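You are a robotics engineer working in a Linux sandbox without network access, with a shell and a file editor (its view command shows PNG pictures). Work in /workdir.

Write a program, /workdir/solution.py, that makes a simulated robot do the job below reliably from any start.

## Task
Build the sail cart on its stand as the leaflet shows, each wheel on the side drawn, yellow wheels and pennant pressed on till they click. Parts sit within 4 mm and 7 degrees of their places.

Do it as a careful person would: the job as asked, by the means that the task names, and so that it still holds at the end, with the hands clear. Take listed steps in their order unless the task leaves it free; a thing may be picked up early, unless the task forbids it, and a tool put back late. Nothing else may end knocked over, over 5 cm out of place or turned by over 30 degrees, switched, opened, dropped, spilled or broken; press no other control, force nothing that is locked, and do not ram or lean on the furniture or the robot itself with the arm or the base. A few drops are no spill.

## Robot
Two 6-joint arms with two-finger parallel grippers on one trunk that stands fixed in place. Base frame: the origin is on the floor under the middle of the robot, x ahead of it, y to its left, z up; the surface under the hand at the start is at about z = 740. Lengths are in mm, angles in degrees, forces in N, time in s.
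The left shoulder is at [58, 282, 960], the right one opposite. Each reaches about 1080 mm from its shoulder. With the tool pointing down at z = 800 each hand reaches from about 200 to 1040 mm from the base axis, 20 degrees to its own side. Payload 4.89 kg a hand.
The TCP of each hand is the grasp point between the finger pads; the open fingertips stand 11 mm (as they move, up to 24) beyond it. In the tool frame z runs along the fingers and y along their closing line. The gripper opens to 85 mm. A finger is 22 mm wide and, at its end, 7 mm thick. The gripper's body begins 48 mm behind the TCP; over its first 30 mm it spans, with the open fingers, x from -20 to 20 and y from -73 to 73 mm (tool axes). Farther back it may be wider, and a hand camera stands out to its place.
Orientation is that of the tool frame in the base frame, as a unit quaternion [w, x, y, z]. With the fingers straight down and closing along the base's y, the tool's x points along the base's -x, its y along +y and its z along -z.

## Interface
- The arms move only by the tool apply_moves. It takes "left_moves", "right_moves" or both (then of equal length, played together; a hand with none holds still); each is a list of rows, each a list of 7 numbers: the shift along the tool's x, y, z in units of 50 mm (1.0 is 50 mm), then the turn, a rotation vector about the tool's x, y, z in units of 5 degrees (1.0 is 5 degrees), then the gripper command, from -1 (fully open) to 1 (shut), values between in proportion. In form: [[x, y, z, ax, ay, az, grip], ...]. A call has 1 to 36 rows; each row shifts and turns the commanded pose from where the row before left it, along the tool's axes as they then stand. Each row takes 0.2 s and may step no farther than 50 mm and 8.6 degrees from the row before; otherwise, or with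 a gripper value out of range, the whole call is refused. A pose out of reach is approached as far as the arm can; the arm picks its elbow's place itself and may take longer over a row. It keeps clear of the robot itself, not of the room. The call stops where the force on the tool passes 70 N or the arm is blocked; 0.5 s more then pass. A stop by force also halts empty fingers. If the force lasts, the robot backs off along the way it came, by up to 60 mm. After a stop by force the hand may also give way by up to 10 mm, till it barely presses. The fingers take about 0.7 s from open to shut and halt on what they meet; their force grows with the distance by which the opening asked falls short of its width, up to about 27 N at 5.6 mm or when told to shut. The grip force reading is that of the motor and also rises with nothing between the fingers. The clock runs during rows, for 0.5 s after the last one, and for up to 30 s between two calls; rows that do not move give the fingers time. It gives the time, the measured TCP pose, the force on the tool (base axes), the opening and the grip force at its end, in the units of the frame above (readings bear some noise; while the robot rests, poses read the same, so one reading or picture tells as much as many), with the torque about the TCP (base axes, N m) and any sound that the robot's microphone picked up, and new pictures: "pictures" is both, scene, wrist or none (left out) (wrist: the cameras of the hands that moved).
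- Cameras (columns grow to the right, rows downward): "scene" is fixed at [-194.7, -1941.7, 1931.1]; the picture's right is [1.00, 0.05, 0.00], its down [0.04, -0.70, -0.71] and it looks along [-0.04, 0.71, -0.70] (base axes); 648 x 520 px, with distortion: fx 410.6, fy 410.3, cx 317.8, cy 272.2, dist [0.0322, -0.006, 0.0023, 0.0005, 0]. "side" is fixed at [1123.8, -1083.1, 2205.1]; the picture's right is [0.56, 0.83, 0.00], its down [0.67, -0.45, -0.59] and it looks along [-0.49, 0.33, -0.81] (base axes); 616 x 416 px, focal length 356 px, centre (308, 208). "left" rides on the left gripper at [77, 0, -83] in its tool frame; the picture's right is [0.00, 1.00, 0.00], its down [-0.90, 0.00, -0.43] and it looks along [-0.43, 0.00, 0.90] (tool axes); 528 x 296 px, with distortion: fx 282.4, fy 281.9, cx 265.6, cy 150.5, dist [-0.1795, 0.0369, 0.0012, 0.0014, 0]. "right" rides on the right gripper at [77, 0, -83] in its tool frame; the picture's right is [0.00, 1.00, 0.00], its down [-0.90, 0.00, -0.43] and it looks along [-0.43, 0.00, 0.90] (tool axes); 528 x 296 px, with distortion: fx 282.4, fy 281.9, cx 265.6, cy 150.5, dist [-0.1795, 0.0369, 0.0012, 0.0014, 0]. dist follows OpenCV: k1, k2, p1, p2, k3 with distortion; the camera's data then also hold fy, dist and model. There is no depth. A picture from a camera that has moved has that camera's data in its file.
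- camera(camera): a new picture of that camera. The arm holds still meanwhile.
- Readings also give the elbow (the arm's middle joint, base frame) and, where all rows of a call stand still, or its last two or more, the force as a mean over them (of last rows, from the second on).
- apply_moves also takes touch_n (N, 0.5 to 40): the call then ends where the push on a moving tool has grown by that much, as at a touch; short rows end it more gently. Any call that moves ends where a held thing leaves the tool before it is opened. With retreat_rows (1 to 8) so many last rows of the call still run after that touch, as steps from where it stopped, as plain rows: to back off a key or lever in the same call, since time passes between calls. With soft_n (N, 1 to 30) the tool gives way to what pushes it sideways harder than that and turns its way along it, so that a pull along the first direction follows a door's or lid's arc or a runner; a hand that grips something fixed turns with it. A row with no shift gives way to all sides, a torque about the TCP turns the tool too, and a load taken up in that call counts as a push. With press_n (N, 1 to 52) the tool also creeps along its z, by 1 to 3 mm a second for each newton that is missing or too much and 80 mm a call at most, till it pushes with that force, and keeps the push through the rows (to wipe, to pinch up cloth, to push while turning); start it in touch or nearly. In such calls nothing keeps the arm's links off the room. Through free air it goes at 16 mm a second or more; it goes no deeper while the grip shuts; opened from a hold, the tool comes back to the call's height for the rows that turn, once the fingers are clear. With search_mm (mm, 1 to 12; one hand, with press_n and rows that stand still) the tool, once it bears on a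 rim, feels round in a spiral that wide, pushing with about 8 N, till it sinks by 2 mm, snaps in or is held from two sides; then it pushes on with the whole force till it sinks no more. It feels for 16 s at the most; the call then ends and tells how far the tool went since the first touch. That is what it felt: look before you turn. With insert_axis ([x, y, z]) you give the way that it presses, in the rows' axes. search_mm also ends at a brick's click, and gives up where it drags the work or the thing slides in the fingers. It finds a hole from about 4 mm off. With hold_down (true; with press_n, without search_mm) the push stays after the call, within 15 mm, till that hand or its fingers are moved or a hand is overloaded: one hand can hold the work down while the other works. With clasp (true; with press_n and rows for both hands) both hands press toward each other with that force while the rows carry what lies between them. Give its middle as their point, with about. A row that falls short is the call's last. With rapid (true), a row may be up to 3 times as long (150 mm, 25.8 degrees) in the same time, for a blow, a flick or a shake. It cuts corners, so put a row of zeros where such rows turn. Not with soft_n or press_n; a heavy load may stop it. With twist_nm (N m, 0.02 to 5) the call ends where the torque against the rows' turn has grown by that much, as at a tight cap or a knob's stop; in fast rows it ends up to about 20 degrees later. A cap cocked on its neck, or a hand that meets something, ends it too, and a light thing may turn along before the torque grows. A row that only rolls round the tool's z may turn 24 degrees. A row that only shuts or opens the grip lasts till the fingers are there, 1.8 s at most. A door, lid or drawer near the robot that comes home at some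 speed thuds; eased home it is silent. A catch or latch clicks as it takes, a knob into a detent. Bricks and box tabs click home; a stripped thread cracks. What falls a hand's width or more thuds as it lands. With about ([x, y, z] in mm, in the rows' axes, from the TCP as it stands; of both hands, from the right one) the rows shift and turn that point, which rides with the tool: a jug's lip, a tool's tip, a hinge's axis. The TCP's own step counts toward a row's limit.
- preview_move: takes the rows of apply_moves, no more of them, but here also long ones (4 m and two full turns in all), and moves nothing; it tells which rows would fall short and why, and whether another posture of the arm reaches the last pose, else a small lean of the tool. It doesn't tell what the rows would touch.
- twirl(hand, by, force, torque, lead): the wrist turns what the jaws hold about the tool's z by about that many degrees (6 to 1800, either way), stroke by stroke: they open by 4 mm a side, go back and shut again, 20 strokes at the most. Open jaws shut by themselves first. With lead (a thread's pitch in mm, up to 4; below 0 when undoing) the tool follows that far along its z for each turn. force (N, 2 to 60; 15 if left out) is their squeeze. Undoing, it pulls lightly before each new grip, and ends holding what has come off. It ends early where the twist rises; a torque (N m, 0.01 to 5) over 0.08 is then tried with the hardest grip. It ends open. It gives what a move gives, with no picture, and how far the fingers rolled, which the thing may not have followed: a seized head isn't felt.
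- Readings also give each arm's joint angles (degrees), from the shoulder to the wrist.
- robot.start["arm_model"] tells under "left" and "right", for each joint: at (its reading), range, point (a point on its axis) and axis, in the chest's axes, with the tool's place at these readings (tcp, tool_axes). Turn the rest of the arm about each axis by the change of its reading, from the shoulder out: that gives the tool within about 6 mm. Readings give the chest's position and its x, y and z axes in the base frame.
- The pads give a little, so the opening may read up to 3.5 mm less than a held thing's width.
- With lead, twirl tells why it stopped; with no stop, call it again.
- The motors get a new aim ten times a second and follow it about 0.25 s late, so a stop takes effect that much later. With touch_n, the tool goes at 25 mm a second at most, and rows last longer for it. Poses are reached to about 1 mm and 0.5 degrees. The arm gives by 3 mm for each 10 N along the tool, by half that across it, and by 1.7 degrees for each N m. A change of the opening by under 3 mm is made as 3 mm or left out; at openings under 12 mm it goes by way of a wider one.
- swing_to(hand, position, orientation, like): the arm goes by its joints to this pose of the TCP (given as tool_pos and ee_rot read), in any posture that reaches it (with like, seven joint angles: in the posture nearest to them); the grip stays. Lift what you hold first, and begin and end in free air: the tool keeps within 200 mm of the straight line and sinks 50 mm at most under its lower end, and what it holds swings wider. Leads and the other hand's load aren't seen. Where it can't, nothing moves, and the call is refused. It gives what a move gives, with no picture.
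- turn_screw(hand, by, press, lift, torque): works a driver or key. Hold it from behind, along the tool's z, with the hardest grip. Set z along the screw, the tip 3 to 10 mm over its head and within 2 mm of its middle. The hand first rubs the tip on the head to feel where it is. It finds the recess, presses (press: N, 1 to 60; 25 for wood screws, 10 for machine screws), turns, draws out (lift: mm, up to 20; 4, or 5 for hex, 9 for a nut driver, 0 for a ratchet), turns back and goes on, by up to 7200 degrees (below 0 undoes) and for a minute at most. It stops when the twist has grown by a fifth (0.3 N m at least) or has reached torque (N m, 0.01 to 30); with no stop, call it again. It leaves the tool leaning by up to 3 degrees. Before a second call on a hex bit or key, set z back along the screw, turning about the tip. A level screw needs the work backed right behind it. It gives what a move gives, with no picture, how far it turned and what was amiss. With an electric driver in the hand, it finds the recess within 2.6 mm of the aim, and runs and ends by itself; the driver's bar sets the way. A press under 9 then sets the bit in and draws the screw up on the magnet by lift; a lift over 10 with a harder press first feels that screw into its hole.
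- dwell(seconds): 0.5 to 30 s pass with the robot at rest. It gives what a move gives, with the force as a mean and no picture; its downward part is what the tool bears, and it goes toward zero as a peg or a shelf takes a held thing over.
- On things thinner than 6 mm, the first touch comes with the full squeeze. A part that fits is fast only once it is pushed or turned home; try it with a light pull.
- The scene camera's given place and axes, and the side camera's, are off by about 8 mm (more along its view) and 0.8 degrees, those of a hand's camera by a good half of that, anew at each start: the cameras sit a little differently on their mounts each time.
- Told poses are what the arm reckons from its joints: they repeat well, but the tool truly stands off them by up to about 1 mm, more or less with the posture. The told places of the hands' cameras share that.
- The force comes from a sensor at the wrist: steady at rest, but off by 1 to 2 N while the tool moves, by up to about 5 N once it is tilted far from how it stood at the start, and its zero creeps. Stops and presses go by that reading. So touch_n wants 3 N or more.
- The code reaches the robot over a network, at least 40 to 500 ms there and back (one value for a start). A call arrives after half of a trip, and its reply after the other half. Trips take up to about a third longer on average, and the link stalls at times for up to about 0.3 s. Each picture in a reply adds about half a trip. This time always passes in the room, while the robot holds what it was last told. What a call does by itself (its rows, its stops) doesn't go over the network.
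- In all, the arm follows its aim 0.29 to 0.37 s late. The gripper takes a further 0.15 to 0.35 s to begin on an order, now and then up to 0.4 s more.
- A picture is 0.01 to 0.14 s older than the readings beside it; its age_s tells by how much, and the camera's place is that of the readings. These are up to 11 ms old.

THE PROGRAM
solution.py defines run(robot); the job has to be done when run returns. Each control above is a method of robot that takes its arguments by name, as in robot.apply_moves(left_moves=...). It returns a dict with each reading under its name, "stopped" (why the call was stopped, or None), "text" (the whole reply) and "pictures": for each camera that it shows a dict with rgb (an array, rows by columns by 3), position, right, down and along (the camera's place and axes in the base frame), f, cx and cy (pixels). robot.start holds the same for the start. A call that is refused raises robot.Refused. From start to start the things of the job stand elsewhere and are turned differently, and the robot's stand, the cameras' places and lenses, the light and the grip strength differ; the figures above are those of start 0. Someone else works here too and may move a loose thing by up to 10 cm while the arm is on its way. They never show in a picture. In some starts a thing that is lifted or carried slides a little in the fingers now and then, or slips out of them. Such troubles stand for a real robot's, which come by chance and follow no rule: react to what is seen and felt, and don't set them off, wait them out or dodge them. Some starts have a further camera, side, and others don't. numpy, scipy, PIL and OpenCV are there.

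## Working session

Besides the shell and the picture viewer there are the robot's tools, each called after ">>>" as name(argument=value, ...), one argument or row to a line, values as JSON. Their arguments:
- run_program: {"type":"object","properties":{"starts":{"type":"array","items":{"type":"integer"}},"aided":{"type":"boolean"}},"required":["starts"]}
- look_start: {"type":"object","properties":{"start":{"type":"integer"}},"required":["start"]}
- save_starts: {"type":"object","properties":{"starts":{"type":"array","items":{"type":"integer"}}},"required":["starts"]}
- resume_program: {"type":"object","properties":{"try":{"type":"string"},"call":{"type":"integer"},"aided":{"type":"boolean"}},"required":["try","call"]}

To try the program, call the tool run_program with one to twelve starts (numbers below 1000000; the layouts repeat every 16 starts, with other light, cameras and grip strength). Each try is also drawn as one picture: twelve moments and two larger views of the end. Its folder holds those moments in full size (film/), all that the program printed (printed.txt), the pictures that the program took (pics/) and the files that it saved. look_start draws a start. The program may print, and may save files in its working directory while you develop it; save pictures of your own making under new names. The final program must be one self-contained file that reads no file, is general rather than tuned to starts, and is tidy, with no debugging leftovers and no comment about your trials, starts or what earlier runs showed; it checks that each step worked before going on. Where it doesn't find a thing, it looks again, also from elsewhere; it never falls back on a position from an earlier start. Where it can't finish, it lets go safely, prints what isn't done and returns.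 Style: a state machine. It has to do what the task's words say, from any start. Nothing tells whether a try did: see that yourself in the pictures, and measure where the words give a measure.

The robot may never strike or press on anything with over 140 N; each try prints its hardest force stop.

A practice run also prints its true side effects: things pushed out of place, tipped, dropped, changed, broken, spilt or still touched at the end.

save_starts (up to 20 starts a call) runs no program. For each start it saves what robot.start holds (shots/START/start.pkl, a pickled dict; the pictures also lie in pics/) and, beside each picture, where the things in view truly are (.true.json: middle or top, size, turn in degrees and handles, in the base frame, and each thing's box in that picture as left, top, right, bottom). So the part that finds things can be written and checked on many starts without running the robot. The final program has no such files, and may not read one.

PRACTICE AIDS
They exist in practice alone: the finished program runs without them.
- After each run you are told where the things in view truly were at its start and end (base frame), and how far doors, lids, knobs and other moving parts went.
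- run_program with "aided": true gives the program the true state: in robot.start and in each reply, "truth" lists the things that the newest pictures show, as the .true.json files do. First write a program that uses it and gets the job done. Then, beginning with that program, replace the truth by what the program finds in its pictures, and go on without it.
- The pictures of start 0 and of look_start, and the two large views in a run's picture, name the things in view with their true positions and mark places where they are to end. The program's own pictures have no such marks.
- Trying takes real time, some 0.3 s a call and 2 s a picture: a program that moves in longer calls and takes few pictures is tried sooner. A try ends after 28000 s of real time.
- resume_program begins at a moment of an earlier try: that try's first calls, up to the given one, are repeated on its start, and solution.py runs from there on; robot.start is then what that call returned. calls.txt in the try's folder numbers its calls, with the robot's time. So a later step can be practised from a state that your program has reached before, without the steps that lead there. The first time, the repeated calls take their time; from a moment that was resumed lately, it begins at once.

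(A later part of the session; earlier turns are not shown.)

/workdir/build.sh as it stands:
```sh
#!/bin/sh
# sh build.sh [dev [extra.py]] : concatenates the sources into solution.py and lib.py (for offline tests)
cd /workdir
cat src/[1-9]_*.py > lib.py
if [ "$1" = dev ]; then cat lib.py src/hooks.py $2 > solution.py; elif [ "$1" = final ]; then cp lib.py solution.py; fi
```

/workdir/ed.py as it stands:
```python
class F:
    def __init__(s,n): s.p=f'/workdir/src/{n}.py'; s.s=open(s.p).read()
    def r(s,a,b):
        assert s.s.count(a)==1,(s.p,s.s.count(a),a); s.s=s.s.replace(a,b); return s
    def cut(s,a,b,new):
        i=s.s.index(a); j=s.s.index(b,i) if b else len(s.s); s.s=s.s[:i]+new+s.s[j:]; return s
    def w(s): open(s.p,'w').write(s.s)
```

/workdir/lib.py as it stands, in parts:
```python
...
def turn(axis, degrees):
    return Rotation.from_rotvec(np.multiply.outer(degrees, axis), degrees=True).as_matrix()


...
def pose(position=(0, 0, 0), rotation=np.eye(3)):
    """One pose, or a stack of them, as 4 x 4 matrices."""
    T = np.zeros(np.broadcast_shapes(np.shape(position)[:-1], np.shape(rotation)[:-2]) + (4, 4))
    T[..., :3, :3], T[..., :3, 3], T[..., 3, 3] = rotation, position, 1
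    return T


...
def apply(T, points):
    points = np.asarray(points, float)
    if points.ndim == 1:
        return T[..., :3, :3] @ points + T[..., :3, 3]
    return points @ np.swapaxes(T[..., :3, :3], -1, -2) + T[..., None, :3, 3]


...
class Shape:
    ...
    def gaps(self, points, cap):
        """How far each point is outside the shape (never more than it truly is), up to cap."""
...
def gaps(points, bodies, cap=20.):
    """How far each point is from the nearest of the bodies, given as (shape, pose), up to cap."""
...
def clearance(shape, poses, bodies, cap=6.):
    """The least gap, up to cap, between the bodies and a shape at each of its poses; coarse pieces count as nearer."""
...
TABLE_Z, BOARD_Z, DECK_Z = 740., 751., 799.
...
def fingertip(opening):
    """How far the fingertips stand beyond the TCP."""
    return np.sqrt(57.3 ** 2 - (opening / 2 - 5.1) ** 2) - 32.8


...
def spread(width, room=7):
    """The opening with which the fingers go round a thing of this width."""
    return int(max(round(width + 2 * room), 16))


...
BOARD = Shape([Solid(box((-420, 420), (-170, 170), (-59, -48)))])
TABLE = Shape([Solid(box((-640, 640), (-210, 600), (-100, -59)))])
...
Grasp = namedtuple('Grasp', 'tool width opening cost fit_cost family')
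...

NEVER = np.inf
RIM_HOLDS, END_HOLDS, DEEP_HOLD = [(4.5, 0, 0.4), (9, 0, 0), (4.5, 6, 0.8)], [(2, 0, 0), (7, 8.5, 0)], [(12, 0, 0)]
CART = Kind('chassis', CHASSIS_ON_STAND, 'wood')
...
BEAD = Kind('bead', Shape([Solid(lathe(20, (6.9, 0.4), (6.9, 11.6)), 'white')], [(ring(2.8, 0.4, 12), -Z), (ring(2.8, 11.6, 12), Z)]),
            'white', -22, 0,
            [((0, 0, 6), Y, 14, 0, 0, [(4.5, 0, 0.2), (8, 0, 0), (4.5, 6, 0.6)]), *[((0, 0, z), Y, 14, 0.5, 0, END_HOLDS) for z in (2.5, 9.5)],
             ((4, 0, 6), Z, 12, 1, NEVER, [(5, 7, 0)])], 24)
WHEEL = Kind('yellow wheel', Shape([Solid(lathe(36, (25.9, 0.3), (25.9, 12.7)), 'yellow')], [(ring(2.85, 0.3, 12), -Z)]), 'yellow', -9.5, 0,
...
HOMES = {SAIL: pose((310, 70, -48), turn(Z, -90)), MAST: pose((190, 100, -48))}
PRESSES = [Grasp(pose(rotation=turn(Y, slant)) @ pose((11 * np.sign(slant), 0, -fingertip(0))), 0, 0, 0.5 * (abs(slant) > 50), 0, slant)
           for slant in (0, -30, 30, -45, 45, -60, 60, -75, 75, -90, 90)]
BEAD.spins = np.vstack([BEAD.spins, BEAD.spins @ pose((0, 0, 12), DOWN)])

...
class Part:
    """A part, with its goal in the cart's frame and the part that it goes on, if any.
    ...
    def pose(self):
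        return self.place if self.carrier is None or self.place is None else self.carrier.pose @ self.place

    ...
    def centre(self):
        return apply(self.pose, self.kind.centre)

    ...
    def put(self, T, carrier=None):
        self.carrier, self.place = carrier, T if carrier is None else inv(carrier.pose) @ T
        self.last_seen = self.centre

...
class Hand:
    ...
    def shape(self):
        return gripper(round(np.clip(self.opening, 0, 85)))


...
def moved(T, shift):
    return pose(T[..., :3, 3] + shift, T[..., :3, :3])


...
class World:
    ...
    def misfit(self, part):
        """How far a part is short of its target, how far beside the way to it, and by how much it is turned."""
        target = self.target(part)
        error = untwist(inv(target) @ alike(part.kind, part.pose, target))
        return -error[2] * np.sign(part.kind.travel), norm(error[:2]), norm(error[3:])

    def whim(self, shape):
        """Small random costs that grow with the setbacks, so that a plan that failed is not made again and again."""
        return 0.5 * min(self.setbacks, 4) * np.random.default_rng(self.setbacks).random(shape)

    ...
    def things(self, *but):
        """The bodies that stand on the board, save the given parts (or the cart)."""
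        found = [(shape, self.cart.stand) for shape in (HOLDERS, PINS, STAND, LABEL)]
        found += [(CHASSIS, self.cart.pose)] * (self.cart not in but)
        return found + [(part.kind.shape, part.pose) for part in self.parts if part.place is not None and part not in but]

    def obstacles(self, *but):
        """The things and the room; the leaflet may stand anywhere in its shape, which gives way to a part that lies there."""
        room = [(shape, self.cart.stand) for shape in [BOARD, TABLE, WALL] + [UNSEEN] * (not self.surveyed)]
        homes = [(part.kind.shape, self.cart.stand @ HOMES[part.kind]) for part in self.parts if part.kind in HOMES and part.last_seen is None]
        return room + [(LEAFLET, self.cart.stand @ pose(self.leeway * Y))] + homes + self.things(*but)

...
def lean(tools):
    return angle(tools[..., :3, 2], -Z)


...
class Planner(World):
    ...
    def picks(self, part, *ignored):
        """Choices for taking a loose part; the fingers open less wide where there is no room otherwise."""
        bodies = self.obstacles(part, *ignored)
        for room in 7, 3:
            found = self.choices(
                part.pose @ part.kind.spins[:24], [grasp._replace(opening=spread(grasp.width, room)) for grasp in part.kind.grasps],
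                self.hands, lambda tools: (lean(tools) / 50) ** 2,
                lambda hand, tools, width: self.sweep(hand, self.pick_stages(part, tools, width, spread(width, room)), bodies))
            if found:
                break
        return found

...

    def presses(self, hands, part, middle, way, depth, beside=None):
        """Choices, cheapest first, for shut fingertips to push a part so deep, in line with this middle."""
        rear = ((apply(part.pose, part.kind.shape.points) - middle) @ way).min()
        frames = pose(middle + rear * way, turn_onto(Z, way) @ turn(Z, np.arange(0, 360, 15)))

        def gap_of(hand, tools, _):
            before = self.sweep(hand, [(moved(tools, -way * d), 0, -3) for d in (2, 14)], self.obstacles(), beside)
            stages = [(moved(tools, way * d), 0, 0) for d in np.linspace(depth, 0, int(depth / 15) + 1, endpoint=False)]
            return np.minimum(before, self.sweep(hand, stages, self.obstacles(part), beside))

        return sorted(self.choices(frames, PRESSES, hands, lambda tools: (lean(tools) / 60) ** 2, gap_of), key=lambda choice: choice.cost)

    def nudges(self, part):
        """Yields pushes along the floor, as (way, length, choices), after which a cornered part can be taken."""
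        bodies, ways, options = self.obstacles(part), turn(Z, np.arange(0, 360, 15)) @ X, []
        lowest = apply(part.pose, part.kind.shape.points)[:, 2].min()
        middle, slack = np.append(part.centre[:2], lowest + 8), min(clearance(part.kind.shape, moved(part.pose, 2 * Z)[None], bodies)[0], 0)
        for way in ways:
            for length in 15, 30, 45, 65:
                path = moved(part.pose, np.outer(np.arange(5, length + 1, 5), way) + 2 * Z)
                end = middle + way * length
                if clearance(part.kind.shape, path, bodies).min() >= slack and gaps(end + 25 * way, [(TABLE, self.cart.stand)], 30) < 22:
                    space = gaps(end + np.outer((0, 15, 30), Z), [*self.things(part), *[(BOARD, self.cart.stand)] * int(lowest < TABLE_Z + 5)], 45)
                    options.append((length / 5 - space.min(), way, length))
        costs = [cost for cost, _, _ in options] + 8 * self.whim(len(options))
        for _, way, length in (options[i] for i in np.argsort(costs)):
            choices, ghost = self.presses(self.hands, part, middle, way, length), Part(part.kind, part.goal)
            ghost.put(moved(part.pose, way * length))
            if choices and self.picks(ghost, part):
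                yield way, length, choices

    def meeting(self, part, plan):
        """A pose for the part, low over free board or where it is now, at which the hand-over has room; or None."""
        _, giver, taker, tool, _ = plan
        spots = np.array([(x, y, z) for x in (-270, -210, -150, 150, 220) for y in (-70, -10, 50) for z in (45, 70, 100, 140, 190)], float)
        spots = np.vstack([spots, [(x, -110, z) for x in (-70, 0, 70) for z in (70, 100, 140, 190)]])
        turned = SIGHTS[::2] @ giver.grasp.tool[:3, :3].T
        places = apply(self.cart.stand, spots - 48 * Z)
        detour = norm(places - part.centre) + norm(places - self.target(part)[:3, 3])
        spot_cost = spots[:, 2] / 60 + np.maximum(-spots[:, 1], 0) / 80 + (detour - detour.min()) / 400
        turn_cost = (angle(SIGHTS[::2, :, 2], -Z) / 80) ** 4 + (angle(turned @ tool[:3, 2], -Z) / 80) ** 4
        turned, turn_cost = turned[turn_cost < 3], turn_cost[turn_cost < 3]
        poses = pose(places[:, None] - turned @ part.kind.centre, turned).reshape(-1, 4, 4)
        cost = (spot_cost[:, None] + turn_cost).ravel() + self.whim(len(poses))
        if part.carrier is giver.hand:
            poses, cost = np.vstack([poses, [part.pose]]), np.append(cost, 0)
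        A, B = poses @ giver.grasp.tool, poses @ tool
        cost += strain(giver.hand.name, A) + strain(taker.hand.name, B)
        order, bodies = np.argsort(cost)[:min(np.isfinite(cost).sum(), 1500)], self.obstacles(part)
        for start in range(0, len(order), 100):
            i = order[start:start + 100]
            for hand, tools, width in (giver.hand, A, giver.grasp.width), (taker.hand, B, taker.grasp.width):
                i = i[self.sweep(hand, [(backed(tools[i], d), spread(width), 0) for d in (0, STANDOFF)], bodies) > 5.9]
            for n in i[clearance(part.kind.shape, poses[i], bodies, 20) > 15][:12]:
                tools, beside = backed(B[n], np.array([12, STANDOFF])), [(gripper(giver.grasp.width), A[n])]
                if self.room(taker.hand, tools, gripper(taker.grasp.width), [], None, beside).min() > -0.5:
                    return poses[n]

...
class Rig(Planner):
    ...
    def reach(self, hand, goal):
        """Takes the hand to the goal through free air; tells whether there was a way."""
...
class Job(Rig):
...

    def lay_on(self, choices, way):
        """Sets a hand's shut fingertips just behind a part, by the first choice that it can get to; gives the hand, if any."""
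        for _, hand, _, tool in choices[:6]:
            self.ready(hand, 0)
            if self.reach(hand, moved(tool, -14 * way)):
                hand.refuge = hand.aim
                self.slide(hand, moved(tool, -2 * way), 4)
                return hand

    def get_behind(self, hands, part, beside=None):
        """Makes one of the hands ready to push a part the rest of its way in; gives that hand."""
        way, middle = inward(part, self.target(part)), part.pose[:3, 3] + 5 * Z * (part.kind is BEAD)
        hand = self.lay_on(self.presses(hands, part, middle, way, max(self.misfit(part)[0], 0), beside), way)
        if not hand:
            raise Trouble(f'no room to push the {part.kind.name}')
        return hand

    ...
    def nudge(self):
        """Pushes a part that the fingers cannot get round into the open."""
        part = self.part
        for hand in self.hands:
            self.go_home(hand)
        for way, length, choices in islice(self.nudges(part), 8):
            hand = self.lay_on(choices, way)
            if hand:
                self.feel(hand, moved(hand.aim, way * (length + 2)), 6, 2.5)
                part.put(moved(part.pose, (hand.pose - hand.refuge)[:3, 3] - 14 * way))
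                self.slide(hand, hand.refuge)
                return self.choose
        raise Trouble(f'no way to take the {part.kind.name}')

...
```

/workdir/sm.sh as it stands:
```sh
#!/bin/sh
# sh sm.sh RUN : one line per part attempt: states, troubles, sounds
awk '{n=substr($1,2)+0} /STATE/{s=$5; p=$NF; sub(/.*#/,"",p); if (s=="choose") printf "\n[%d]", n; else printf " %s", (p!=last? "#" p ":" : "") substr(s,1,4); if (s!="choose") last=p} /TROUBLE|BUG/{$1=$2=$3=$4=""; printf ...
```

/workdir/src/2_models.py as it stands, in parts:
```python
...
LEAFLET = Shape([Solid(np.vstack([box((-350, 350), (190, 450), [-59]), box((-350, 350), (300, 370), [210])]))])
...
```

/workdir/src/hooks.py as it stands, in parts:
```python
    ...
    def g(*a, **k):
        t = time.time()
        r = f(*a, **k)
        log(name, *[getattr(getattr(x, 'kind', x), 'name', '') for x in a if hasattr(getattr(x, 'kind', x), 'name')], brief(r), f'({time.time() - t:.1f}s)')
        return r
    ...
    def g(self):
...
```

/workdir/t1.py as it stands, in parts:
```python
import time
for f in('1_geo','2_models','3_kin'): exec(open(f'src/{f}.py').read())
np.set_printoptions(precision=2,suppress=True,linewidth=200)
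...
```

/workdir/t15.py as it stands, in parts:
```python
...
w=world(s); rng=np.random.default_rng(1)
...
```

```bash
cd /workdir; python3 - <<'E'
from ed import F
F('2_models').r("""PRESSES = [Grasp(pose(rotation=turn(Y, slant)) @ pose((11 * np.sign(slant), 0, -fingertip(0))), 0, 0, 0.5 * (abs(slant) > 50), 0, slant)
           for slant in (0, -30, 30, -45, 45, -60, 60, -75, 75, -90, 90)]
""","""PRESSES = [Grasp(pose(rotation=turn(axis, slant)) @ pose(np.sign(slant) * edge - fingertip(0) * Z), 0, 0, 0.5 * (abs(slant) > 50), 0, slant)
           for axis, edge, slants in [(Y, 11 * X, (0, -30, 30, -45, 45, -60, 60, -75, 75, -90, 90)), (X, -6.7 * Y, (-88, 88))] for slant in slants]
""").r("""             ((4, 0, 6), Z, 12, 1, NEVER, [(5, 7, 0)])], 24)""","""             *[((0, 0, 6), (0, y, z), width, AWKWARD, NEVER, [(2, 7, 0)]) for y, z, width in ((0, 1, 12), (1, 2, 16), (1, -2, 16), (2, 1, 17), (2, -1, 17))]], 24)""").r(
"NEVER = np.inf\n","NEVER, AWKWARD = np.inf, 4.\n").w()
F('6_grasp').r("""the fingers open less wide where there is no room otherwise.\"\"\"
        bodies = self.obstacles(part, *ignored)
        for room in 7, 3:
            found = self.choices(
                part.pose @ part.kind.spins[:24], [grasp._replace(opening=spread(grasp.width, room)) for grasp in part.kind.grasps],
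                self.hands, lambda tools: (lean(tools) / 50) ** 2,
""","""where there is no room otherwise, by narrow openings and awkward grasps too.\"\"\"
        bodies = self.obstacles(part, *ignored)
        for room, limit in (7, AWKWARD), (3, NEVER):
            grasps = [grasp._replace(opening=spread(grasp.width, room)) for grasp in part.kind.grasps if grasp.cost < limit]
            found = self.choices(
                part.pose @ part.kind.spins[:24], grasps, self.hands, lambda tools: (lean(tools) / 50) ** 2,
""").r("def presses(self, hands, part, middle, way, depth, beside=None):","def presses(self, hands, part, middle, way, depth, run_up, beside=None):").r(
"for d in (2, 14)], self.obstacles(), beside)","for d in (2, run_up)], self.obstacles(), beside)").cut("    def nudges(","    def meeting(",'''    def nudges(self, part):
        """Yields pushes along the floor, as (way, length, choices), that bring a cornered part into the open, or nearer to it."""
        bodies, lowest = self.obstacles(part), apply(part.pose, part.kind.shape.points)[:, 2].min()
        middle, options, lesser = np.append(part.centre[:2], lowest + 8), [], []
        near = self.things(part) + [(BOARD, self.cart.stand)] * int(lowest < TABLE_Z + 5)
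        for way in turn(Z, np.arange(0, 360, 15)) @ X:
            room = clearance(part.kind.shape, moved(part.pose, np.outer(np.arange(0, 61, 5), way) + 2 * Z), bodies)
            for length in 10, 20, 35, 60:
                end = middle + way * length
                if room[:length // 5 + 1].min() >= min(room[0], 0) and gaps(end + 25 * way, [(TABLE, self.cart.stand)], 30) < 22:
                    options.append((length / 5 - gaps(end + np.outer((0, 15, 30), Z), near, 45).min(), way, length))
        for i in np.argsort([cost for cost, _, _ in options] + 8 * self.whim(len(options))):
            _, way, length = options[i]
            choices, ghost = self.presses(self.hands, part, middle, way, length, 4), Part(part.kind, part.goal)
            ghost.put(moved(part.pose, way * length))
            if choices and self.picks(ghost, part):
                yield way, length, choices
            elif choices:
                lesser.append((way, length, choices))
        yield from lesser

''').w()
F('8_job').r("def lay_on(self, choices, way):","def lay_on(self, choices, way, run_up):").r("if self.reach(hand, moved(tool, -14 * way)):","if self.reach(hand, moved(tool, -run_up * way)):").r(
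"max(self.misfit(part)[0], 0), beside), way)","max(self.misfit(part)[0], 0), 14, beside), way, 14)").r("self.lay_on(choices, way)","self.lay_on(choices, way, 4)").r(
"[:3, 3] - 14 * way))","[:3, 3] - 4 * way))").w()
E
sh build.sh; sed -i 's/-14\*way/-4*way/' t15.py; python3 -c "
from lib import *
print(len(BEAD.grasps),[sum(g.family[0]==i for g in BEAD.grasps) for i in range(8)])"
(timeout 550 python3 t15.py 2 2 60 edge > v/a.txt 2>&1 & timeout 550 python3 t15.py 2 3 60 cart > v/b.txt 2>&1; wait); cat v/a.txt v/b.txt
```

```text
720 [96, 72, 72, 96, 96, 96, 96, 96]
  none at [407. 177.] z [ 0.  0. -1.] None 0 2s
2 bead edge pickable 0.9833333333333333 0.3s each
  none at [-95. -17.] z [-0. -0.  1.] (array([-0.3, -1. ,  0. ]), 60, 'l 90 w0 z[1. 0. 0.] c1.9 lean45') 6 6s
  none at [ 11. -40.] z [ 0. -0.  1.] (array([1., 0., 0.]), 10, 'l -90 w0 z[-1.  0.  0.] c2.2 lean45') 1 13s
  none at [72. 20.] z [ 0. -0.  1.] None 0 16s
  none at [88.  2.] z [-0.  0.  1.] (array([-0.,  1.,  0.]), 35, 'r 90 w0 z[1. 0. 0.] c2.2 lean45') 7 11s
  none at [ 66. -63.] z [ 0.  0. -1.] (array([1., 0., 0.]), 60, 'l -90 w0 z[-1.  0.  0.] c2.2 lean45') 1 4s
  none at [-48.  34.] z [ 0.7 -0.7  0. ] None 0 12s
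  none at [-56. -33.] z [-0.  0.  1.] None 0 7s
  none at [67. 17.] z [-0.3  1.   0. ] None 0 12s
  none at [49.  0.] z [-0.9  0.5  0. ] None 0 8s
  none at [-81. -19.] z [0.1 1.  0. ] (array([ 0.7, -0.7,  0. ]), 10, 'l 90 w0 z[1. 0. 0.] c2.4 lean45') 1 18s
  none at [ 89. -20.] z [-0.  0.  1.] (array([ 0., -1.,  0.]), 10, 'r -90 w0 z[-1.  0.  0.] c2.2 lean45') 10 47s
  none at [50.  4.] z [0.7 0.7 0. ] None 0 10s
  none at [ 67. -25.] z [-1.   0.1  0. ] None 0 14s
  none at [ 65. -10.] z [ 0. -0. -1.] None 0 14s
  none at [60. 18.] z [-0. -0. -1.] None 0 14s
  none at [-90.   2.] z [0. 0. 1.] (array([-0.3,  1. ,  0. ]), 60, 'l 90 w0 z[1. 0. 0.] c2.2 lean45') 3 5s
  none at [-85. -55.] z [0. 0. 1.] (array([-0.3,  1. ,  0. ]), 10, 'l 90 w0 z[1. 0. 0.] c2.6 lean45') 1 18s
  none at [ 26. -43.] z [-0.8 -0.6  0. ] None 0 9s
2 bead cart pickable 0.7 5.0s each
```

```bash
cd /workdir; python3 - <<'E'
from ed import F
F('2_models').cut("PRESSES = [","BEAD.spins =","""PRESSES = [Grasp(pose(rotation=turn(axis, slant)) @ pose(np.sign(slant) * np.array(edge) - fingertip(0) * Z), 0, 0, 0.5 * (abs(slant) > 50), 0, slant)
           for axis, edge, slants in [(Y, (11, 0, 0), (0, -30, 30, -45, 45, -60, 60, -75, 75, -90, 90)),
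                                      *[(X, (x, -6.7, 0), (-90, 90, -60, 60)) for x in (-9, 9)]] for slant in slants]
""").w()
E
sh build.sh; (timeout 570 python3 t15.py 0 3 40 cart > v/a.txt 2>&1 & timeout 570 python3 t15.py 2 3 60 cart > v/b.txt 2>&1; wait); cat v/b.txt; tail -1 v/a.txt
```

```text
  none at [-95. -17.] z [-0. -0.  1.] (array([-0.3, -1. ,  0. ]), 60, 'l 90 w0 z[1. 0. 0.] c1.9 lean45') 6 10s
  none at [ 11. -40.] z [ 0. -0.  1.] (array([1., 0., 0.]), 10, 'l -90 w0 z[0. 1. 0.] c0.5 lean0') 4 22s
  none at [72. 20.] z [ 0. -0.  1.] None 0 25s
  none at [88.  2.] z [-0.  0.  1.] (array([-0.,  1.,  0.]), 35, 'r 90 w0 z[1. 0. 0.] c2.2 lean45') 6 20s
  none at [ 66. -63.] z [ 0.  0. -1.] (array([1., 0., 0.]), 60, 'l -90 w0 z[-1.  0.  0.] c2.2 lean45') 11 8s
  none at [-48.  34.] z [ 0.7 -0.7  0. ] (array([-1., -0.,  0.]), 10, 'l 90 w0 z[ 0. -1.  0.] c1.7 lean15') 1 16s
  none at [-56. -33.] z [-0.  0.  1.] None 0 12s
  none at [67. 17.] z [-0.3  1.   0. ] None 0 21s
  none at [49.  0.] z [-0.9  0.5  0. ] None 0 11s
  none at [-81. -19.] z [0.1 1.  0. ] (array([ 0.3, -1. ,  0. ]), 10, 'l 60 w0 z[ 0.  -0.9  0.5] c3.3 lean64') 1 49s
  none at [ 89. -20.] z [-0.  0.  1.] (array([ 0., -1.,  0.]), 10, 'r -90 w0 z[0. 1. 0.] c2.1 lean60') 6 49s
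  none at [50.  4.] z [0.7 0.7 0. ] None 0 9s
  none at [ 67. -25.] z [-1.   0.1  0. ] None 0 14s
  none at [ 65. -10.] z [ 0. -0. -1.] None 0 15s
  none at [60. 18.] z [-0. -0. -1.] None 0 15s
  none at [-90.   2.] z [0. 0. 1.] (array([-0.3,  1. ,  0. ]), 60, 'l 90 w0 z[1. 0. 0.] c2.2 lean45') 4 5s
  none at [-85. -55.] z [0. 0. 1.] None 26 12s
  none at [ 26. -43.] z [-0.8 -0.6  0. ] None 0 9s
2 bead cart pickable 0.7 6.5s each
0 bead cart pickable 0.725 7.9s each
```

```bash
cd /workdir; python3 - <<'E'
from ed import F
F('7_rig').r("gaps(place + 25 * Z, [(LEAFLET, self.cart.stand)]) > 0","gaps(place + 25 * Z, [(LEAFLET, leaflet)]) > 0").r(
"""        for picture in pictures:
            explained =""","""        leaflet = self.cart.stand @ pose(40 * self.surveyed * Y)
        for picture in pictures:
            explained =""").w()
F('hooks').r("self.setbacks >= globals().get('MAX_SETBACKS', 4)","self.setbacks >= globals().get('MAX_SETBACKS', 5)").w()
E
sh build.sh dev
```

```text
(no output)
```

>>> run_program(
  starts=[2,3,4,5,6,7,8,9,11,13,14,15],
)

```text
start 2: the program ran to its end; ended at 271 s after 140 calls; force stops 0; side effects: sc wheel1 is still touched; picture: runs/014_start2/film.png
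truly, at the start (base frame, mm): wheel axle middle [780.0, 286.0, 803.0], turned 49.0 degrees; axle bead middle [952.0, 405.0, 746.0], turned 89.0 degrees; wheel axle middle [582.0, 229.0, 797.0], turned -124.0 degrees; axle bead middle [900.0, 284.0, 757.0], turned -22.0 degrees; cart mast middle [875.0, -145.0, 840.0], turned -90.0 degrees; striped sail middle [846.0, -265.0, 811.0], turned 180.0 degrees; cart seat middle [614.0, -373.0, 774.0], turned 56.0 degrees; cart nose middle [626.0, -251.0, 764.0], turned -33.0 degrees; cart wheel middle [654.0, 396.0, 757.0], turned 168.0 degrees; cart wheel middle [599.0, 118.0, 756.0], turned 152.0 degrees; mast pennant middle [795.0, -184.0, 756.0], turned 23.0 degrees; cart chassis middle [775.0, 45.0, 793.0], turned -90.0 degrees
truly, at the end (base frame, mm): wheel axle middle [773.0, -15.0, 781.0], turned -93.0 degrees; wheel axle middle [582.0, 229.0, 797.0], turned -124.0 degrees; cart mast middle [875.0, -145.0, 840.0], turned -90.0 degrees; striped sail middle [846.0, -265.0, 811.0], turned -180.0 degrees; cart seat middle [614.0, -373.0, 774.0], turned 56.0 degrees; cart nose middle [626.0, -251.0, 764.0], turned -33.0 degrees; cart wheel middle [654.0, 396.0, 757.0], turned 168.0 degrees; cart wheel middle [599.0, 118.0, 776.0], turned 153.0 degrees; mast pennant middle [795.0, -184.0, 756.0], turned 23.0 degrees; cart chassis middle [775.0, 45.0, 793.0], turned -90.0 degrees; sail cart board middle [775.0, 45.0, 766.0], turned -90.0 degrees
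set_down: no place to set the yellow wheel down
set_down: no place to set the yellow wheel down
set_down: no place to set the yellow wheel down
set_down: no place to set the yellow wheel down
set_down: no place to set the yellow wheel down

start 3: the program ran to its end; ended at 1528 s after 769 calls; force stops 0; side effects: none; picture: runs/014_start3/film.png
truly, at the start (base frame, mm): wheel axle middle [481.0, 374.0, 797.0], turned -32.0 degrees; axle bead middle [655.0, 261.0, 757.0], turned 84.0 degrees; wheel axle middle [522.0, -11.0, 803.0], turned -18.0 degrees; axle bead middle [861.0, 326.0, 746.0], turned 0.0 degrees; cart mast middle [775.0, -95.0, 840.0], turned -90.0 degrees; striped sail middle [746.0, -215.0, 811.0], turned 180.0 degrees; cart seat middle [767.0, -36.0, 774.0], turned -31.0 degrees; cart nose middle [666.0, -148.0, 764.0], turned -173.0 degrees; cart wheel middle [779.0, 242.0, 757.0], turned 147.0 degrees; cart wheel middle [767.0, 89.0, 757.0], turned -35.0 degrees; mast pennant middle [659.0, -270.0, 756.0], turned 45.0 degrees; cart chassis middle [675.0, 95.0, 793.0], turned -90.0 degrees; sail cart board middle [675.0, 95.0, 766.0], turned -90.0 degrees
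truly, at the end (base frame, mm): wheel axle middle [674.0, 152.0, 780.0], turned 89.0 degrees; wheel axle middle [673.0, 32.0, 780.0], turned 89.0 degrees; cart mast middle [675.0, 74.0, 878.0], turned 89.0 degrees; striped sail middle [675.0, 76.0, 897.0], turned -91.0 degrees; cart seat middle [676.0, 145.0, 813.0], turned -90.0 degrees; cart nose middle [674.0, 15.0, 803.0], turned -91.0 degrees; cart wheel middle [723.0, 152.0, 780.0], turned 89.0 degrees; cart wheel middle [722.0, 32.0, 780.0], turned -91.0 degrees; mast pennant middle [675.0, 62.0, 968.0], turned -90.0 degrees

start 4: the program ran to its end; ended at 1532 s after 819 calls; force stops 1, the hardest at 70 N; side effects: none; picture: runs/014_start4/film.png
truly, at the start (base frame, mm): wheel axle middle [765.0, 349.0, 803.0], turned 53.0 degrees; axle bead middle [770.0, 418.0, 757.0], turned 18.0 degrees; wheel axle middle [489.0, 78.0, 803.0], turned 99.0 degrees; axle bead middle [485.0, 292.0, 757.0], turned 104.0 degrees; cart mast middle [725.0, -95.0, 840.0], turned -90.0 degrees; striped sail middle [696.0, -215.0, 811.0], turned 180.0 degrees; cart seat middle [737.0, -35.0, 774.0], turned -139.0 degrees; cart nose middle [632.0, -216.0, 764.0], turned 92.0 degrees; cart wheel middle [661.0, 222.0, 757.0], turned -86.0 degrees; cart wheel middle [754.0, 98.0, 757.0], turned 120.0 degrees; mast pennant middle [759.0, -242.0, 756.0], turned 98.0 degrees; cart chassis middle [625.0, 95.0, 793.0], turned -90.0 degrees; sail cart board middle [625.0, 95.0, 766.0], turned -90.0 degrees
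truly, at the end (base frame, mm): wheel axle middle [623.0, 152.0, 780.0], turned -90.0 degrees; wheel axle middle [624.0, 32.0, 780.0], turned -90.0 degrees; cart mast middle [625.0, 74.0, 878.0], turned -90.0 degrees; striped sail middle [625.0, 75.0, 897.0], turned -90.0 degrees; cart seat middle [625.0, 145.0, 813.0], turned -90.0 degrees; cart nose middle [625.0, 15.0, 803.0], turned -90.0 degrees; cart wheel middle [673.0, 32.0, 780.0], turned -90.0 degrees; cart wheel middle [671.0, 152.0, 780.0], turned -90.0 degrees; mast pennant middle [625.0, 61.0, 968.0], turned -90.0 degrees
pick: the bead is not between the fingers
pick: the bead is not between the fingers
pick: the bead is not between the fingers
pick: the bead is not between the fingers

start 5: the program ran to its end; ended at 1594 s after 920 calls; force stops 0; side effects: none; picture: runs/014_start5/film.png
truly, at the start (base frame, mm): wheel axle middle [532.0, 322.0, 797.0], turned -117.0 degrees; axle bead middle [888.0, 275.0, 757.0], turned 99.0 degrees; wheel axle middle [772.0, 237.0, 803.0], turned 123.0 degrees; axle bead middle [690.0, 218.0, 757.0], turned 64.0 degrees; cart mast middle [825.0, -145.0, 840.0], turned -90.0 degrees; striped sail middle [796.0, -265.0, 811.0], turned 180.0 degrees; cart seat middle [559.0, 21.0, 774.0], turned -34.0 degrees; cart nose middle [844.0, -265.0, 764.0], turned 88.0 degrees; cart wheel middle [831.0, 29.0, 757.0], turned -173.0 degrees; cart wheel middle [863.0, 407.0, 757.0], turned 73.0 degrees; mast pennant middle [606.0, -310.0, 756.0], turned -34.0 degrees; cart chassis middle [725.0, 45.0, 793.0], turned -90.0 degrees; sail cart board middle [725.0, 45.0, 766.0], turned -90.0 degrees
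truly, at the end (base frame, mm): wheel axle middle [724.0, 102.0, 780.0], turned 90.0 degrees; wheel axle middle [722.0, -18.0, 780.0], turned -90.0 degrees; cart mast middle [725.0, 24.0, 878.0], turned 0.0 degrees; striped sail middle [725.0, 25.0, 897.0], turned -92.0 degrees; cart seat middle [725.0, 95.0, 813.0], turned -90.0 degrees; cart nose middle [724.0, -35.0, 803.0], turned -90.0 degrees; cart wheel middle [771.0, -19.0, 780.0], turned -90.0 degrees; cart wheel middle [773.0, 102.0, 780.0], turned 90.0 degrees; mast pennant middle [725.0, 11.0, 968.0], turned -90.0 degrees
truly, parts that move: brown mailer front wall turns from 90 (shut) to 0 (open) degrees: 0 at the start, 0 to 0 on the way, 0 at the end
carry: the yellow wheel left the fingers
carry: the seat left the fingers
carry: the sail left the fingers

start 6: the program ran to its end; ended at 1481 s after 746 calls; force stops 1, the hardest at 70 N; side effects: none; picture: runs/014_start6/film.png
truly, at the start (base frame, mm): wheel axle middle [596.0, 480.0, 803.0], turned -91.0 degrees; axle bead middle [804.0, 429.0, 757.0], turned 141.0 degrees; wheel axle middle [723.0, 256.0, 803.0], turned -156.0 degrees; axle bead middle [691.0, 425.0, 757.0], turned 148.0 degrees; cart mast middle [825.0, -95.0, 840.0], turned -90.0 degrees; striped sail middle [796.0, -215.0, 811.0], turned 180.0 degrees; cart seat middle [747.0, -104.0, 774.0], turned 151.0 degrees; cart nose middle [597.0, -229.0, 764.0], turned -53.0 degrees; cart wheel middle [882.0, 410.0, 757.0], turned -45.0 degrees; cart wheel middle [563.0, 159.0, 757.0], turned -166.0 degrees; mast pennant middle [852.0, -162.0, 756.0], turned -9.0 degrees; cart chassis middle [725.0, 95.0, 793.0], turned -90.0 degrees; sail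 cart board middle [725.0, 95.0, 766.0], turned -90.0 degrees
truly, at the end (base frame, mm): wheel axle middle [723.0, 151.0, 780.0], turned -90.0 degrees; wheel axle middle [724.0, 31.0, 780.0], turned 90.0 degrees; cart mast middle [726.0, 73.0, 878.0], turned 89.0 degrees; striped sail middle [726.0, 75.0, 897.0], turned -91.0 degrees; cart seat middle [725.0, 144.0, 813.0], turned -90.0 degrees; cart nose middle [726.0, 14.0, 803.0], turned -91.0 degrees; cart wheel middle [772.0, 151.0, 780.0], turned 90.0 degrees; cart wheel middle [773.0, 31.0, 780.0], turned 90.0 degrees; mast pennant middle [726.0, 61.0, 968.0], turned -90.0 degrees
pick: the bead is not between the fingers

start 7: the program ran to its end; ended at 1266 s after 696 calls; force stops 0; side effects: none; picture: runs/014_start7/film.png
truly, at the start (base frame, mm): wheel axle middle [763.0, 116.0, 803.0], turned 35.0 degrees; axle bead middle [734.0, 444.0, 746.0], turned -149.0 degrees; wheel axle middle [548.0, 8.0, 803.0], turned 38.0 degrees; axle bead middle [595.0, 250.0, 757.0], turned -79.0 degrees; cart mast middle [775.0, -195.0, 840.0], turned -90.0 degrees; striped sail middle [746.0, -315.0, 811.0], turned 180.0 degrees; cart seat middle [512.0, -351.0, 774.0], turned -17.0 degrees; cart nose middle [563.0, -263.0, 765.0], turned -29.0 degrees; cart wheel middle [607.0, 372.0, 757.0], turned -105.0 degrees; cart wheel middle [531.0, 334.0, 757.0], turned 14.0 degrees; mast pennant middle [672.0, -277.0, 756.0], turned 41.0 degrees; cart chassis middle [675.0, -5.0, 793.0], turned -90.0 degrees; sail cart board middle [675.0, -5.0, 766.0], turned -90.0 degrees
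truly, at the end (base frame, mm): wheel axle middle [674.0, -67.0, 780.0], turned -90.0 degrees; wheel axle middle [673.0, 53.0, 780.0], turned 90.0 degrees; cart mast middle [676.0, -25.0, 878.0], turned 90.0 degrees; striped sail middle [676.0, -24.0, 897.0], turned -90.0 degrees; cart seat middle [675.0, 46.0, 813.0], turned -90.0 degrees; cart nose middle [676.0, -84.0, 803.0], turned -90.0 degrees; cart wheel middle [722.0, -67.0, 780.0], turned -90.0 degrees; cart wheel middle [722.0, 53.0, 780.0], turned -90.0 degrees; mast pennant middle [675.0, -38.0, 968.0], turned -90.0 degrees

start 8: the program ran to its end; ended at 1742 s after 800 calls; force stops 0; side effects: none; picture: runs/014_start8/film.png
truly, at the start (base frame, mm): wheel axle middle [531.0, 265.0, 803.0], turned -46.0 degrees; axle bead middle [612.0, 270.0, 757.0], turned 128.0 degrees; wheel axle middle [642.0, 328.0, 803.0], turned -19.0 degrees; axle bead middle [694.0, 108.0, 757.0], turned -64.0 degrees; cart mast middle [775.0, -195.0, 840.0], turned -90.0 degrees; striped sail middle [746.0, -315.0, 811.0], turned 180.0 degrees; cart seat middle [793.0, -63.0, 774.0], turned -91.0 degrees; cart nose middle [812.0, -289.0, 764.0], turned 64.0 degrees; cart wheel middle [751.0, 11.0, 757.0], turned 25.0 degrees; cart wheel middle [754.0, 411.0, 757.0], turned -35.0 degrees; mast pennant middle [786.0, -375.0, 756.0], turned -28.0 degrees; cart chassis middle [675.0, -5.0, 793.0], turned -90.0 degrees; sail cart board middle [675.0, -5.0, 766.0], turned -90.0 degrees
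truly, at the end (base frame, mm): wheel axle middle [673.0, 52.0, 780.0], turned 90.0 degrees; wheel axle middle [673.0, -68.0, 780.0], turned 90.0 degrees; cart mast middle [675.0, -26.0, 878.0], turned 90.0 degrees; striped sail middle [675.0, -25.0, 897.0], turned -90.0 degrees; cart seat middle [675.0, 46.0, 813.0], turned -90.0 degrees; cart nose middle [675.0, -84.0, 803.0], turned -90.0 degrees; cart wheel middle [721.0, -68.0, 780.0], turned 90.0 degrees; cart wheel middle [721.0, 52.0, 780.0], turned 90.0 degrees; mast pennant middle [675.0, -38.0, 968.0], turned -89.0 degrees
insert: the pennant does not go in

start 9: the program ran to its end; ended at 1388 s after 760 calls; force stops 0; side effects: none; picture: runs/014_start9/film.png
truly, at the start (base frame, mm): wheel axle middle [531.0, 134.0, 797.0], turned -87.0 degrees; axle bead middle [869.0, 167.0, 757.0], turned -94.0 degrees; wheel axle middle [614.0, -9.0, 803.0], turned 37.0 degrees; axle bead middle [836.0, 231.0, 757.0], turned -179.0 degrees; cart mast middle [825.0, -95.0, 840.0], turned -90.0 degrees; striped sail middle [796.0, -215.0, 811.0], turned 180.0 degrees; cart seat middle [829.0, 105.0, 774.0], turned 93.0 degrees; cart nose middle [671.0, -201.0, 765.0], turned -152.0 degrees; cart wheel middle [653.0, 480.0, 757.0], turned 45.0 degrees; cart wheel middle [755.0, 291.0, 757.0], turned 157.0 degrees; mast pennant middle [867.0, -244.0, 756.0], turned 91.0 degrees; cart chassis middle [725.0, 95.0, 793.0], turned -90.0 degrees; sail cart board middle [725.0, 95.0, 766.0], turned -90.0 degrees
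truly, at the end (base frame, mm): wheel axle middle [724.0, 155.0, 780.0], turned 90.0 degrees; wheel axle middle [723.0, 35.0, 780.0], turned -90.0 degrees; cart mast middle [726.0, 76.0, 878.0], turned -90.0 degrees; striped sail middle [726.0, 77.0, 897.0], turned -90.0 degrees; cart seat middle [726.0, 148.0, 813.0], turned -90.0 degrees; cart nose middle [725.0, 18.0, 803.0], turned -91.0 degrees; cart wheel middle [773.0, 155.0, 780.0], turned -90.0 degrees; cart wheel middle [772.0, 35.0, 780.0], turned 90.0 degrees; mast pennant middle [726.0, 64.0, 968.0], turned -90.0 degrees

start 11: the program ran to its end; ended at 1426 s after 796 calls; force stops 0; side effects: none; picture: runs/014_start11/film.png
truly, at the start (base frame, mm): wheel axle middle [685.0, 330.0, 803.0], turned 16.0 degrees; axle bead middle [699.0, 249.0, 757.0], turned 3.0 degrees; wheel axle middle [592.0, 61.0, 803.0], turned 115.0 degrees; axle bead middle [591.0, 207.0, 757.0], turned 171.0 degrees; cart mast middle [825.0, -195.0, 840.0], turned -90.0 degrees; striped sail middle [796.0, -315.0, 811.0], turned 180.0 degrees; cart seat middle [592.0, -37.0, 774.0], turned 29.0 degrees; cart nose middle [567.0, -375.0, 764.0], turned -143.0 degrees; cart wheel middle [884.0, 328.0, 757.0], turned 132.0 degrees; cart wheel middle [842.0, -122.0, 757.0], turned 166.0 degrees; mast pennant middle [700.0, -340.0, 756.0], turned -136.0 degrees; cart chassis middle [725.0, -5.0, 793.0], turned -90.0 degrees; sail cart board middle [725.0, -5.0, 766.0], turned -90.0 degrees
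truly, at the end (base frame, mm): wheel axle middle [724.0, -64.0, 780.0], turned 90.0 degrees; axle bead middle [760.0, -64.0, 780.0], turned 90.0 degrees; wheel axle middle [724.0, 56.0, 780.0], turned -90.0 degrees; cart mast middle [726.0, -22.0, 878.0], turned -88.0 degrees; striped sail middle [725.0, -21.0, 897.0], turned -88.0 degrees; cart seat middle [725.0, 49.0, 813.0], turned -90.0 degrees; cart nose middle [725.0, -81.0, 803.0], turned -90.0 degrees; cart wheel middle [773.0, 56.0, 780.0], turned 90.0 degrees; cart wheel middle [772.0, -64.0, 780.0], turned -90.0 degrees; mast pennant middle [726.0, -35.0, 968.0], turned -90.0 degrees
pick: the bead is not between the fingers

start 13: the program ran to its end; ended at 1660 s after 784 calls; force stops 0; side effects: none; picture: runs/014_start13/film.png
truly, at the start (base frame, mm): wheel axle middle [762.0, 242.0, 803.0], turned -8.0 degrees; axle bead middle [668.0, 405.0, 757.0], turned 61.0 degrees; wheel axle middle [824.0, 128.0, 803.0], turned -28.0 degrees; axle bead middle [738.0, 145.0, 757.0], turned -116.0 degrees; cart mast middle [825.0, -145.0, 840.0], turned -90.0 degrees; striped sail middle [796.0, -265.0, 811.0], turned 180.0 degrees; cart seat middle [729.0, -137.0, 774.0], turned 130.0 degrees; cart nose middle [637.0, -287.0, 764.0], turned 55.0 degrees; cart wheel middle [689.0, 321.0, 757.0], turned 8.0 degrees; cart wheel middle [592.0, 101.0, 757.0], turned 98.0 degrees; mast pennant middle [560.0, -171.0, 755.0], turned -112.0 degrees; cart chassis middle [725.0, 45.0, 793.0], turned -90.0 degrees; sail cart board middle [725.0, 45.0, 766.0], turned -90.0 degrees; windmill kit board middle [795.0, -245.0, 640.0], turned -90.0 degrees
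truly, at the end (base frame, mm): wheel axle middle [723.0, -17.0, 780.0], turned -90.0 degrees; wheel axle middle [723.0, 103.0, 780.0], turned -90.0 degrees; axle bead middle [759.0, 103.0, 780.0], turned -90.0 degrees; cart mast middle [725.0, 26.0, 878.0], turned 90.0 degrees; striped sail middle [725.0, 27.0, 897.0], turned -90.0 degrees; cart seat middle [725.0, 96.0, 813.0], turned -90.0 degrees; cart nose middle [725.0, -33.0, 803.0], turned -90.0 degrees; cart wheel middle [772.0, 103.0, 780.0], turned 90.0 degrees; cart wheel middle [772.0, -16.0, 780.0], turned -90.0 degrees; mast pennant middle [725.0, 13.0, 968.0], turned -90.0 degrees
truly, parts that move: brown mailer front wall turns from 90 (shut) to 0 (open) degrees: 0 at the start, 0 to 0 on the way, 0 at the end

start 14: the program ran to its end; ended at 1379 s after 696 calls; force stops 0; side effects: none; picture: runs/014_start14/film.png
truly, at the start (base frame, mm): wheel axle middle [593.0, 265.0, 803.0], turned -162.0 degrees; axle bead middle [545.0, 344.0, 746.0], turned -128.0 degrees; wheel axle middle [560.0, 49.0, 803.0], turned -15.0 degrees; axle bead middle [758.0, 536.0, 746.0], turned 1.0 degrees; cart mast middle [825.0, -95.0, 840.0], turned -90.0 degrees; striped sail middle [796.0, -215.0, 811.0], turned 180.0 degrees; cart seat middle [694.0, -96.0, 774.0], turned -111.0 degrees; cart nose middle [578.0, -171.0, 764.0], turned -101.0 degrees; cart wheel middle [844.0, 209.0, 757.0], turned -144.0 degrees; cart wheel middle [698.0, 502.0, 757.0], turned 44.0 degrees; cart chassis middle [725.0, 95.0, 793.0], turned -90.0 degrees; sail cart board middle [725.0, 95.0, 766.0], turned -90.0 degrees
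truly, at the end (base frame, mm): wheel axle middle [724.0, 153.0, 780.0], turned -91.0 degrees; wheel axle middle [723.0, 33.0, 780.0], turned 89.0 degrees; cart mast middle [725.0, 75.0, 878.0], turned 89.0 degrees; striped sail middle [725.0, 76.0, 897.0], turned -91.0 degrees; cart seat middle [726.0, 146.0, 813.0], turned -91.0 degrees; cart nose middle [724.0, 16.0, 803.0], turned -91.0 degrees; cart wheel middle [772.0, 33.0, 780.0], turned 89.0 degrees; cart wheel middle [773.0, 152.0, 780.0], turned -91.0 degrees; mast pennant middle [725.0, 62.0, 968.0], turned -91.0 degrees
truly, parts that move: brown mailer right front ear turns from 90 (shut) to 0 (open) degrees: -0 at the start, -0 to -0 on the way, -0 at the end; brown mailer front wall turns from 90 (shut) to 0 (open) degrees: 0 at the start, 0 to 0 on the way, 0 at the end; brown mailer left front ear turns from 90 (shut) to 0 (open) degrees: -0 at the start, -0 to -0 on the way, -0 at the end

start 15: the program ran to its end; ended at 1561 s after 748 calls; force stops 0; side effects: none; picture: runs/014_start15/film.png
truly, at the start (base frame, mm): wheel axle middle [707.0, 152.0, 803.0], turned 110.0 degrees; axle bead middle [422.0, 379.0, 757.0], turned -30.0 degrees; wheel axle middle [652.0, -26.0, 803.0], turned -22.0 degrees; axle bead middle [560.0, 200.0, 757.0], turned 150.0 degrees; cart mast middle [675.0, -145.0, 840.0], turned -90.0 degrees; striped sail middle [646.0, -265.0, 811.0], turned 180.0 degrees; cart seat middle [379.0, -301.0, 765.0], turned 152.0 degrees; cart nose middle [585.0, -297.0, 764.0], turned -70.0 degrees; cart wheel middle [512.0, 435.0, 757.0], turned -39.0 degrees; cart wheel middle [646.0, 420.0, 757.0], turned 151.0 degrees; mast pennant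 middle [735.0, -198.0, 755.0], turned -11.0 degrees; cart chassis middle [575.0, 45.0, 793.0], turned -90.0 degrees; sail cart board middle [575.0, 45.0, 766.0], turned -90.0 degrees; sail cart leaflet middle [886.0, 76.0, 873.0], turned -93.0 degrees
truly, at the end (base frame, mm): wheel axle middle [574.0, 103.0, 780.0], turned -90.0 degrees; wheel axle middle [573.0, -17.0, 780.0], turned -90.0 degrees; cart mast middle [576.0, 25.0, 878.0], turned 90.0 degrees; striped sail middle [576.0, 26.0, 897.0], turned -90.0 degrees; cart seat middle [576.0, 96.0, 813.0], turned -90.0 degrees; cart nose middle [575.0, -34.0, 803.0], turned -90.0 degrees; cart wheel middle [623.0, 103.0, 780.0], turned 90.0 degrees; cart wheel middle [622.0, -17.0, 780.0], turned 90.0 degrees; mast pennant middle [576.0, 13.0, 968.0], turned -89.0 degrees
carry: the nose left the fingers
```

```bash
cd /workdir; cp -r src bak/src_014; for s in 2 4 5 6 8 11; do echo "== $s"; sh sm.sh 014_start$s | grep "<\|(!\|push\|sear\|set_\|nudg"; done; grep -h "stopped\|force on" runs/014_start[46]/log.txt | grep -v "touch" | cut -c1-250 | head
```

```text
== 2
[121] #4:insp plan pick set_ <139 no place to set the yellow wheel down> reco set_ <140 no place to set the yellow wheel down> reco set_ <140 no place to set the yellow wheel down> reco set_ <140 no place to set the yellow wheel down> reco set_ <140 no place to set the yellow wheel down> reco set_ <140 no place to set the yellow wheel down> w
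== 4
[230] #3:insp plan pick <247 the bead is not between the fingers> reco
[248] insp plan pick <263 the bead is not between the fingers> reco
[264] insp plan pick <279 the bead is not between the fingers> reco
[280] insp plan pick <295 the bead is not between the fingers> reco
[564] sear
== 5
[60] #6:insp plan pick set_
[202] #4:insp plan pick set_
[433] #5:insp plan pick carr <452 the yellow wheel left the fingers> reco
[453] sear
[540] #6:insp plan pick carr <559 the seat left the fingers> reco
[559] sear
[780] #9:insp plan pick carr <797 the sail left the fingers> reco
[797] sear
== 6
[121] #4:insp plan pick set_
[203] #2:insp plan pick <219 the bead is not between the fingers> reco
== 8
[251] #4:insp plan pick set_
[693] #10:insp plan pick carr hand carr alig carr alig inse <764 the pennant does not go in> reco carr alig inse (snap) rele chec
== 11
[61] #6:insp plan pick set_
[208] #2:insp plan pick <223 the bead is not between the fingers> reco
[246 t463 w560]   TEXT stops so far: 1, the hardest at 70 N | stopped in row 1 (left hand): the force on the tool passed its limit at 70 N (the readings are from after the stop); the commanded pose is now the measured one
[262 t488 w589]   TEXT stops so far: 1, the hardest at 70 N | stopped in row 1 (left hand): the held thing left the tool; the commanded pose is now the measured one
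[140 t274 w293]   TEXT stopped in row 10 (left hand): the force on the tool changed by as much as was asked; the commanded pose now lies on the row's line, as far along as the tool got
[218 t434 w472]   TEXT stops so far: 1, the hardest at 70 N | stopped in row 1 (left hand): the force on the tool passed its limit at 70 N (the readings are from after the stop); the commanded pose is now the measured one
```

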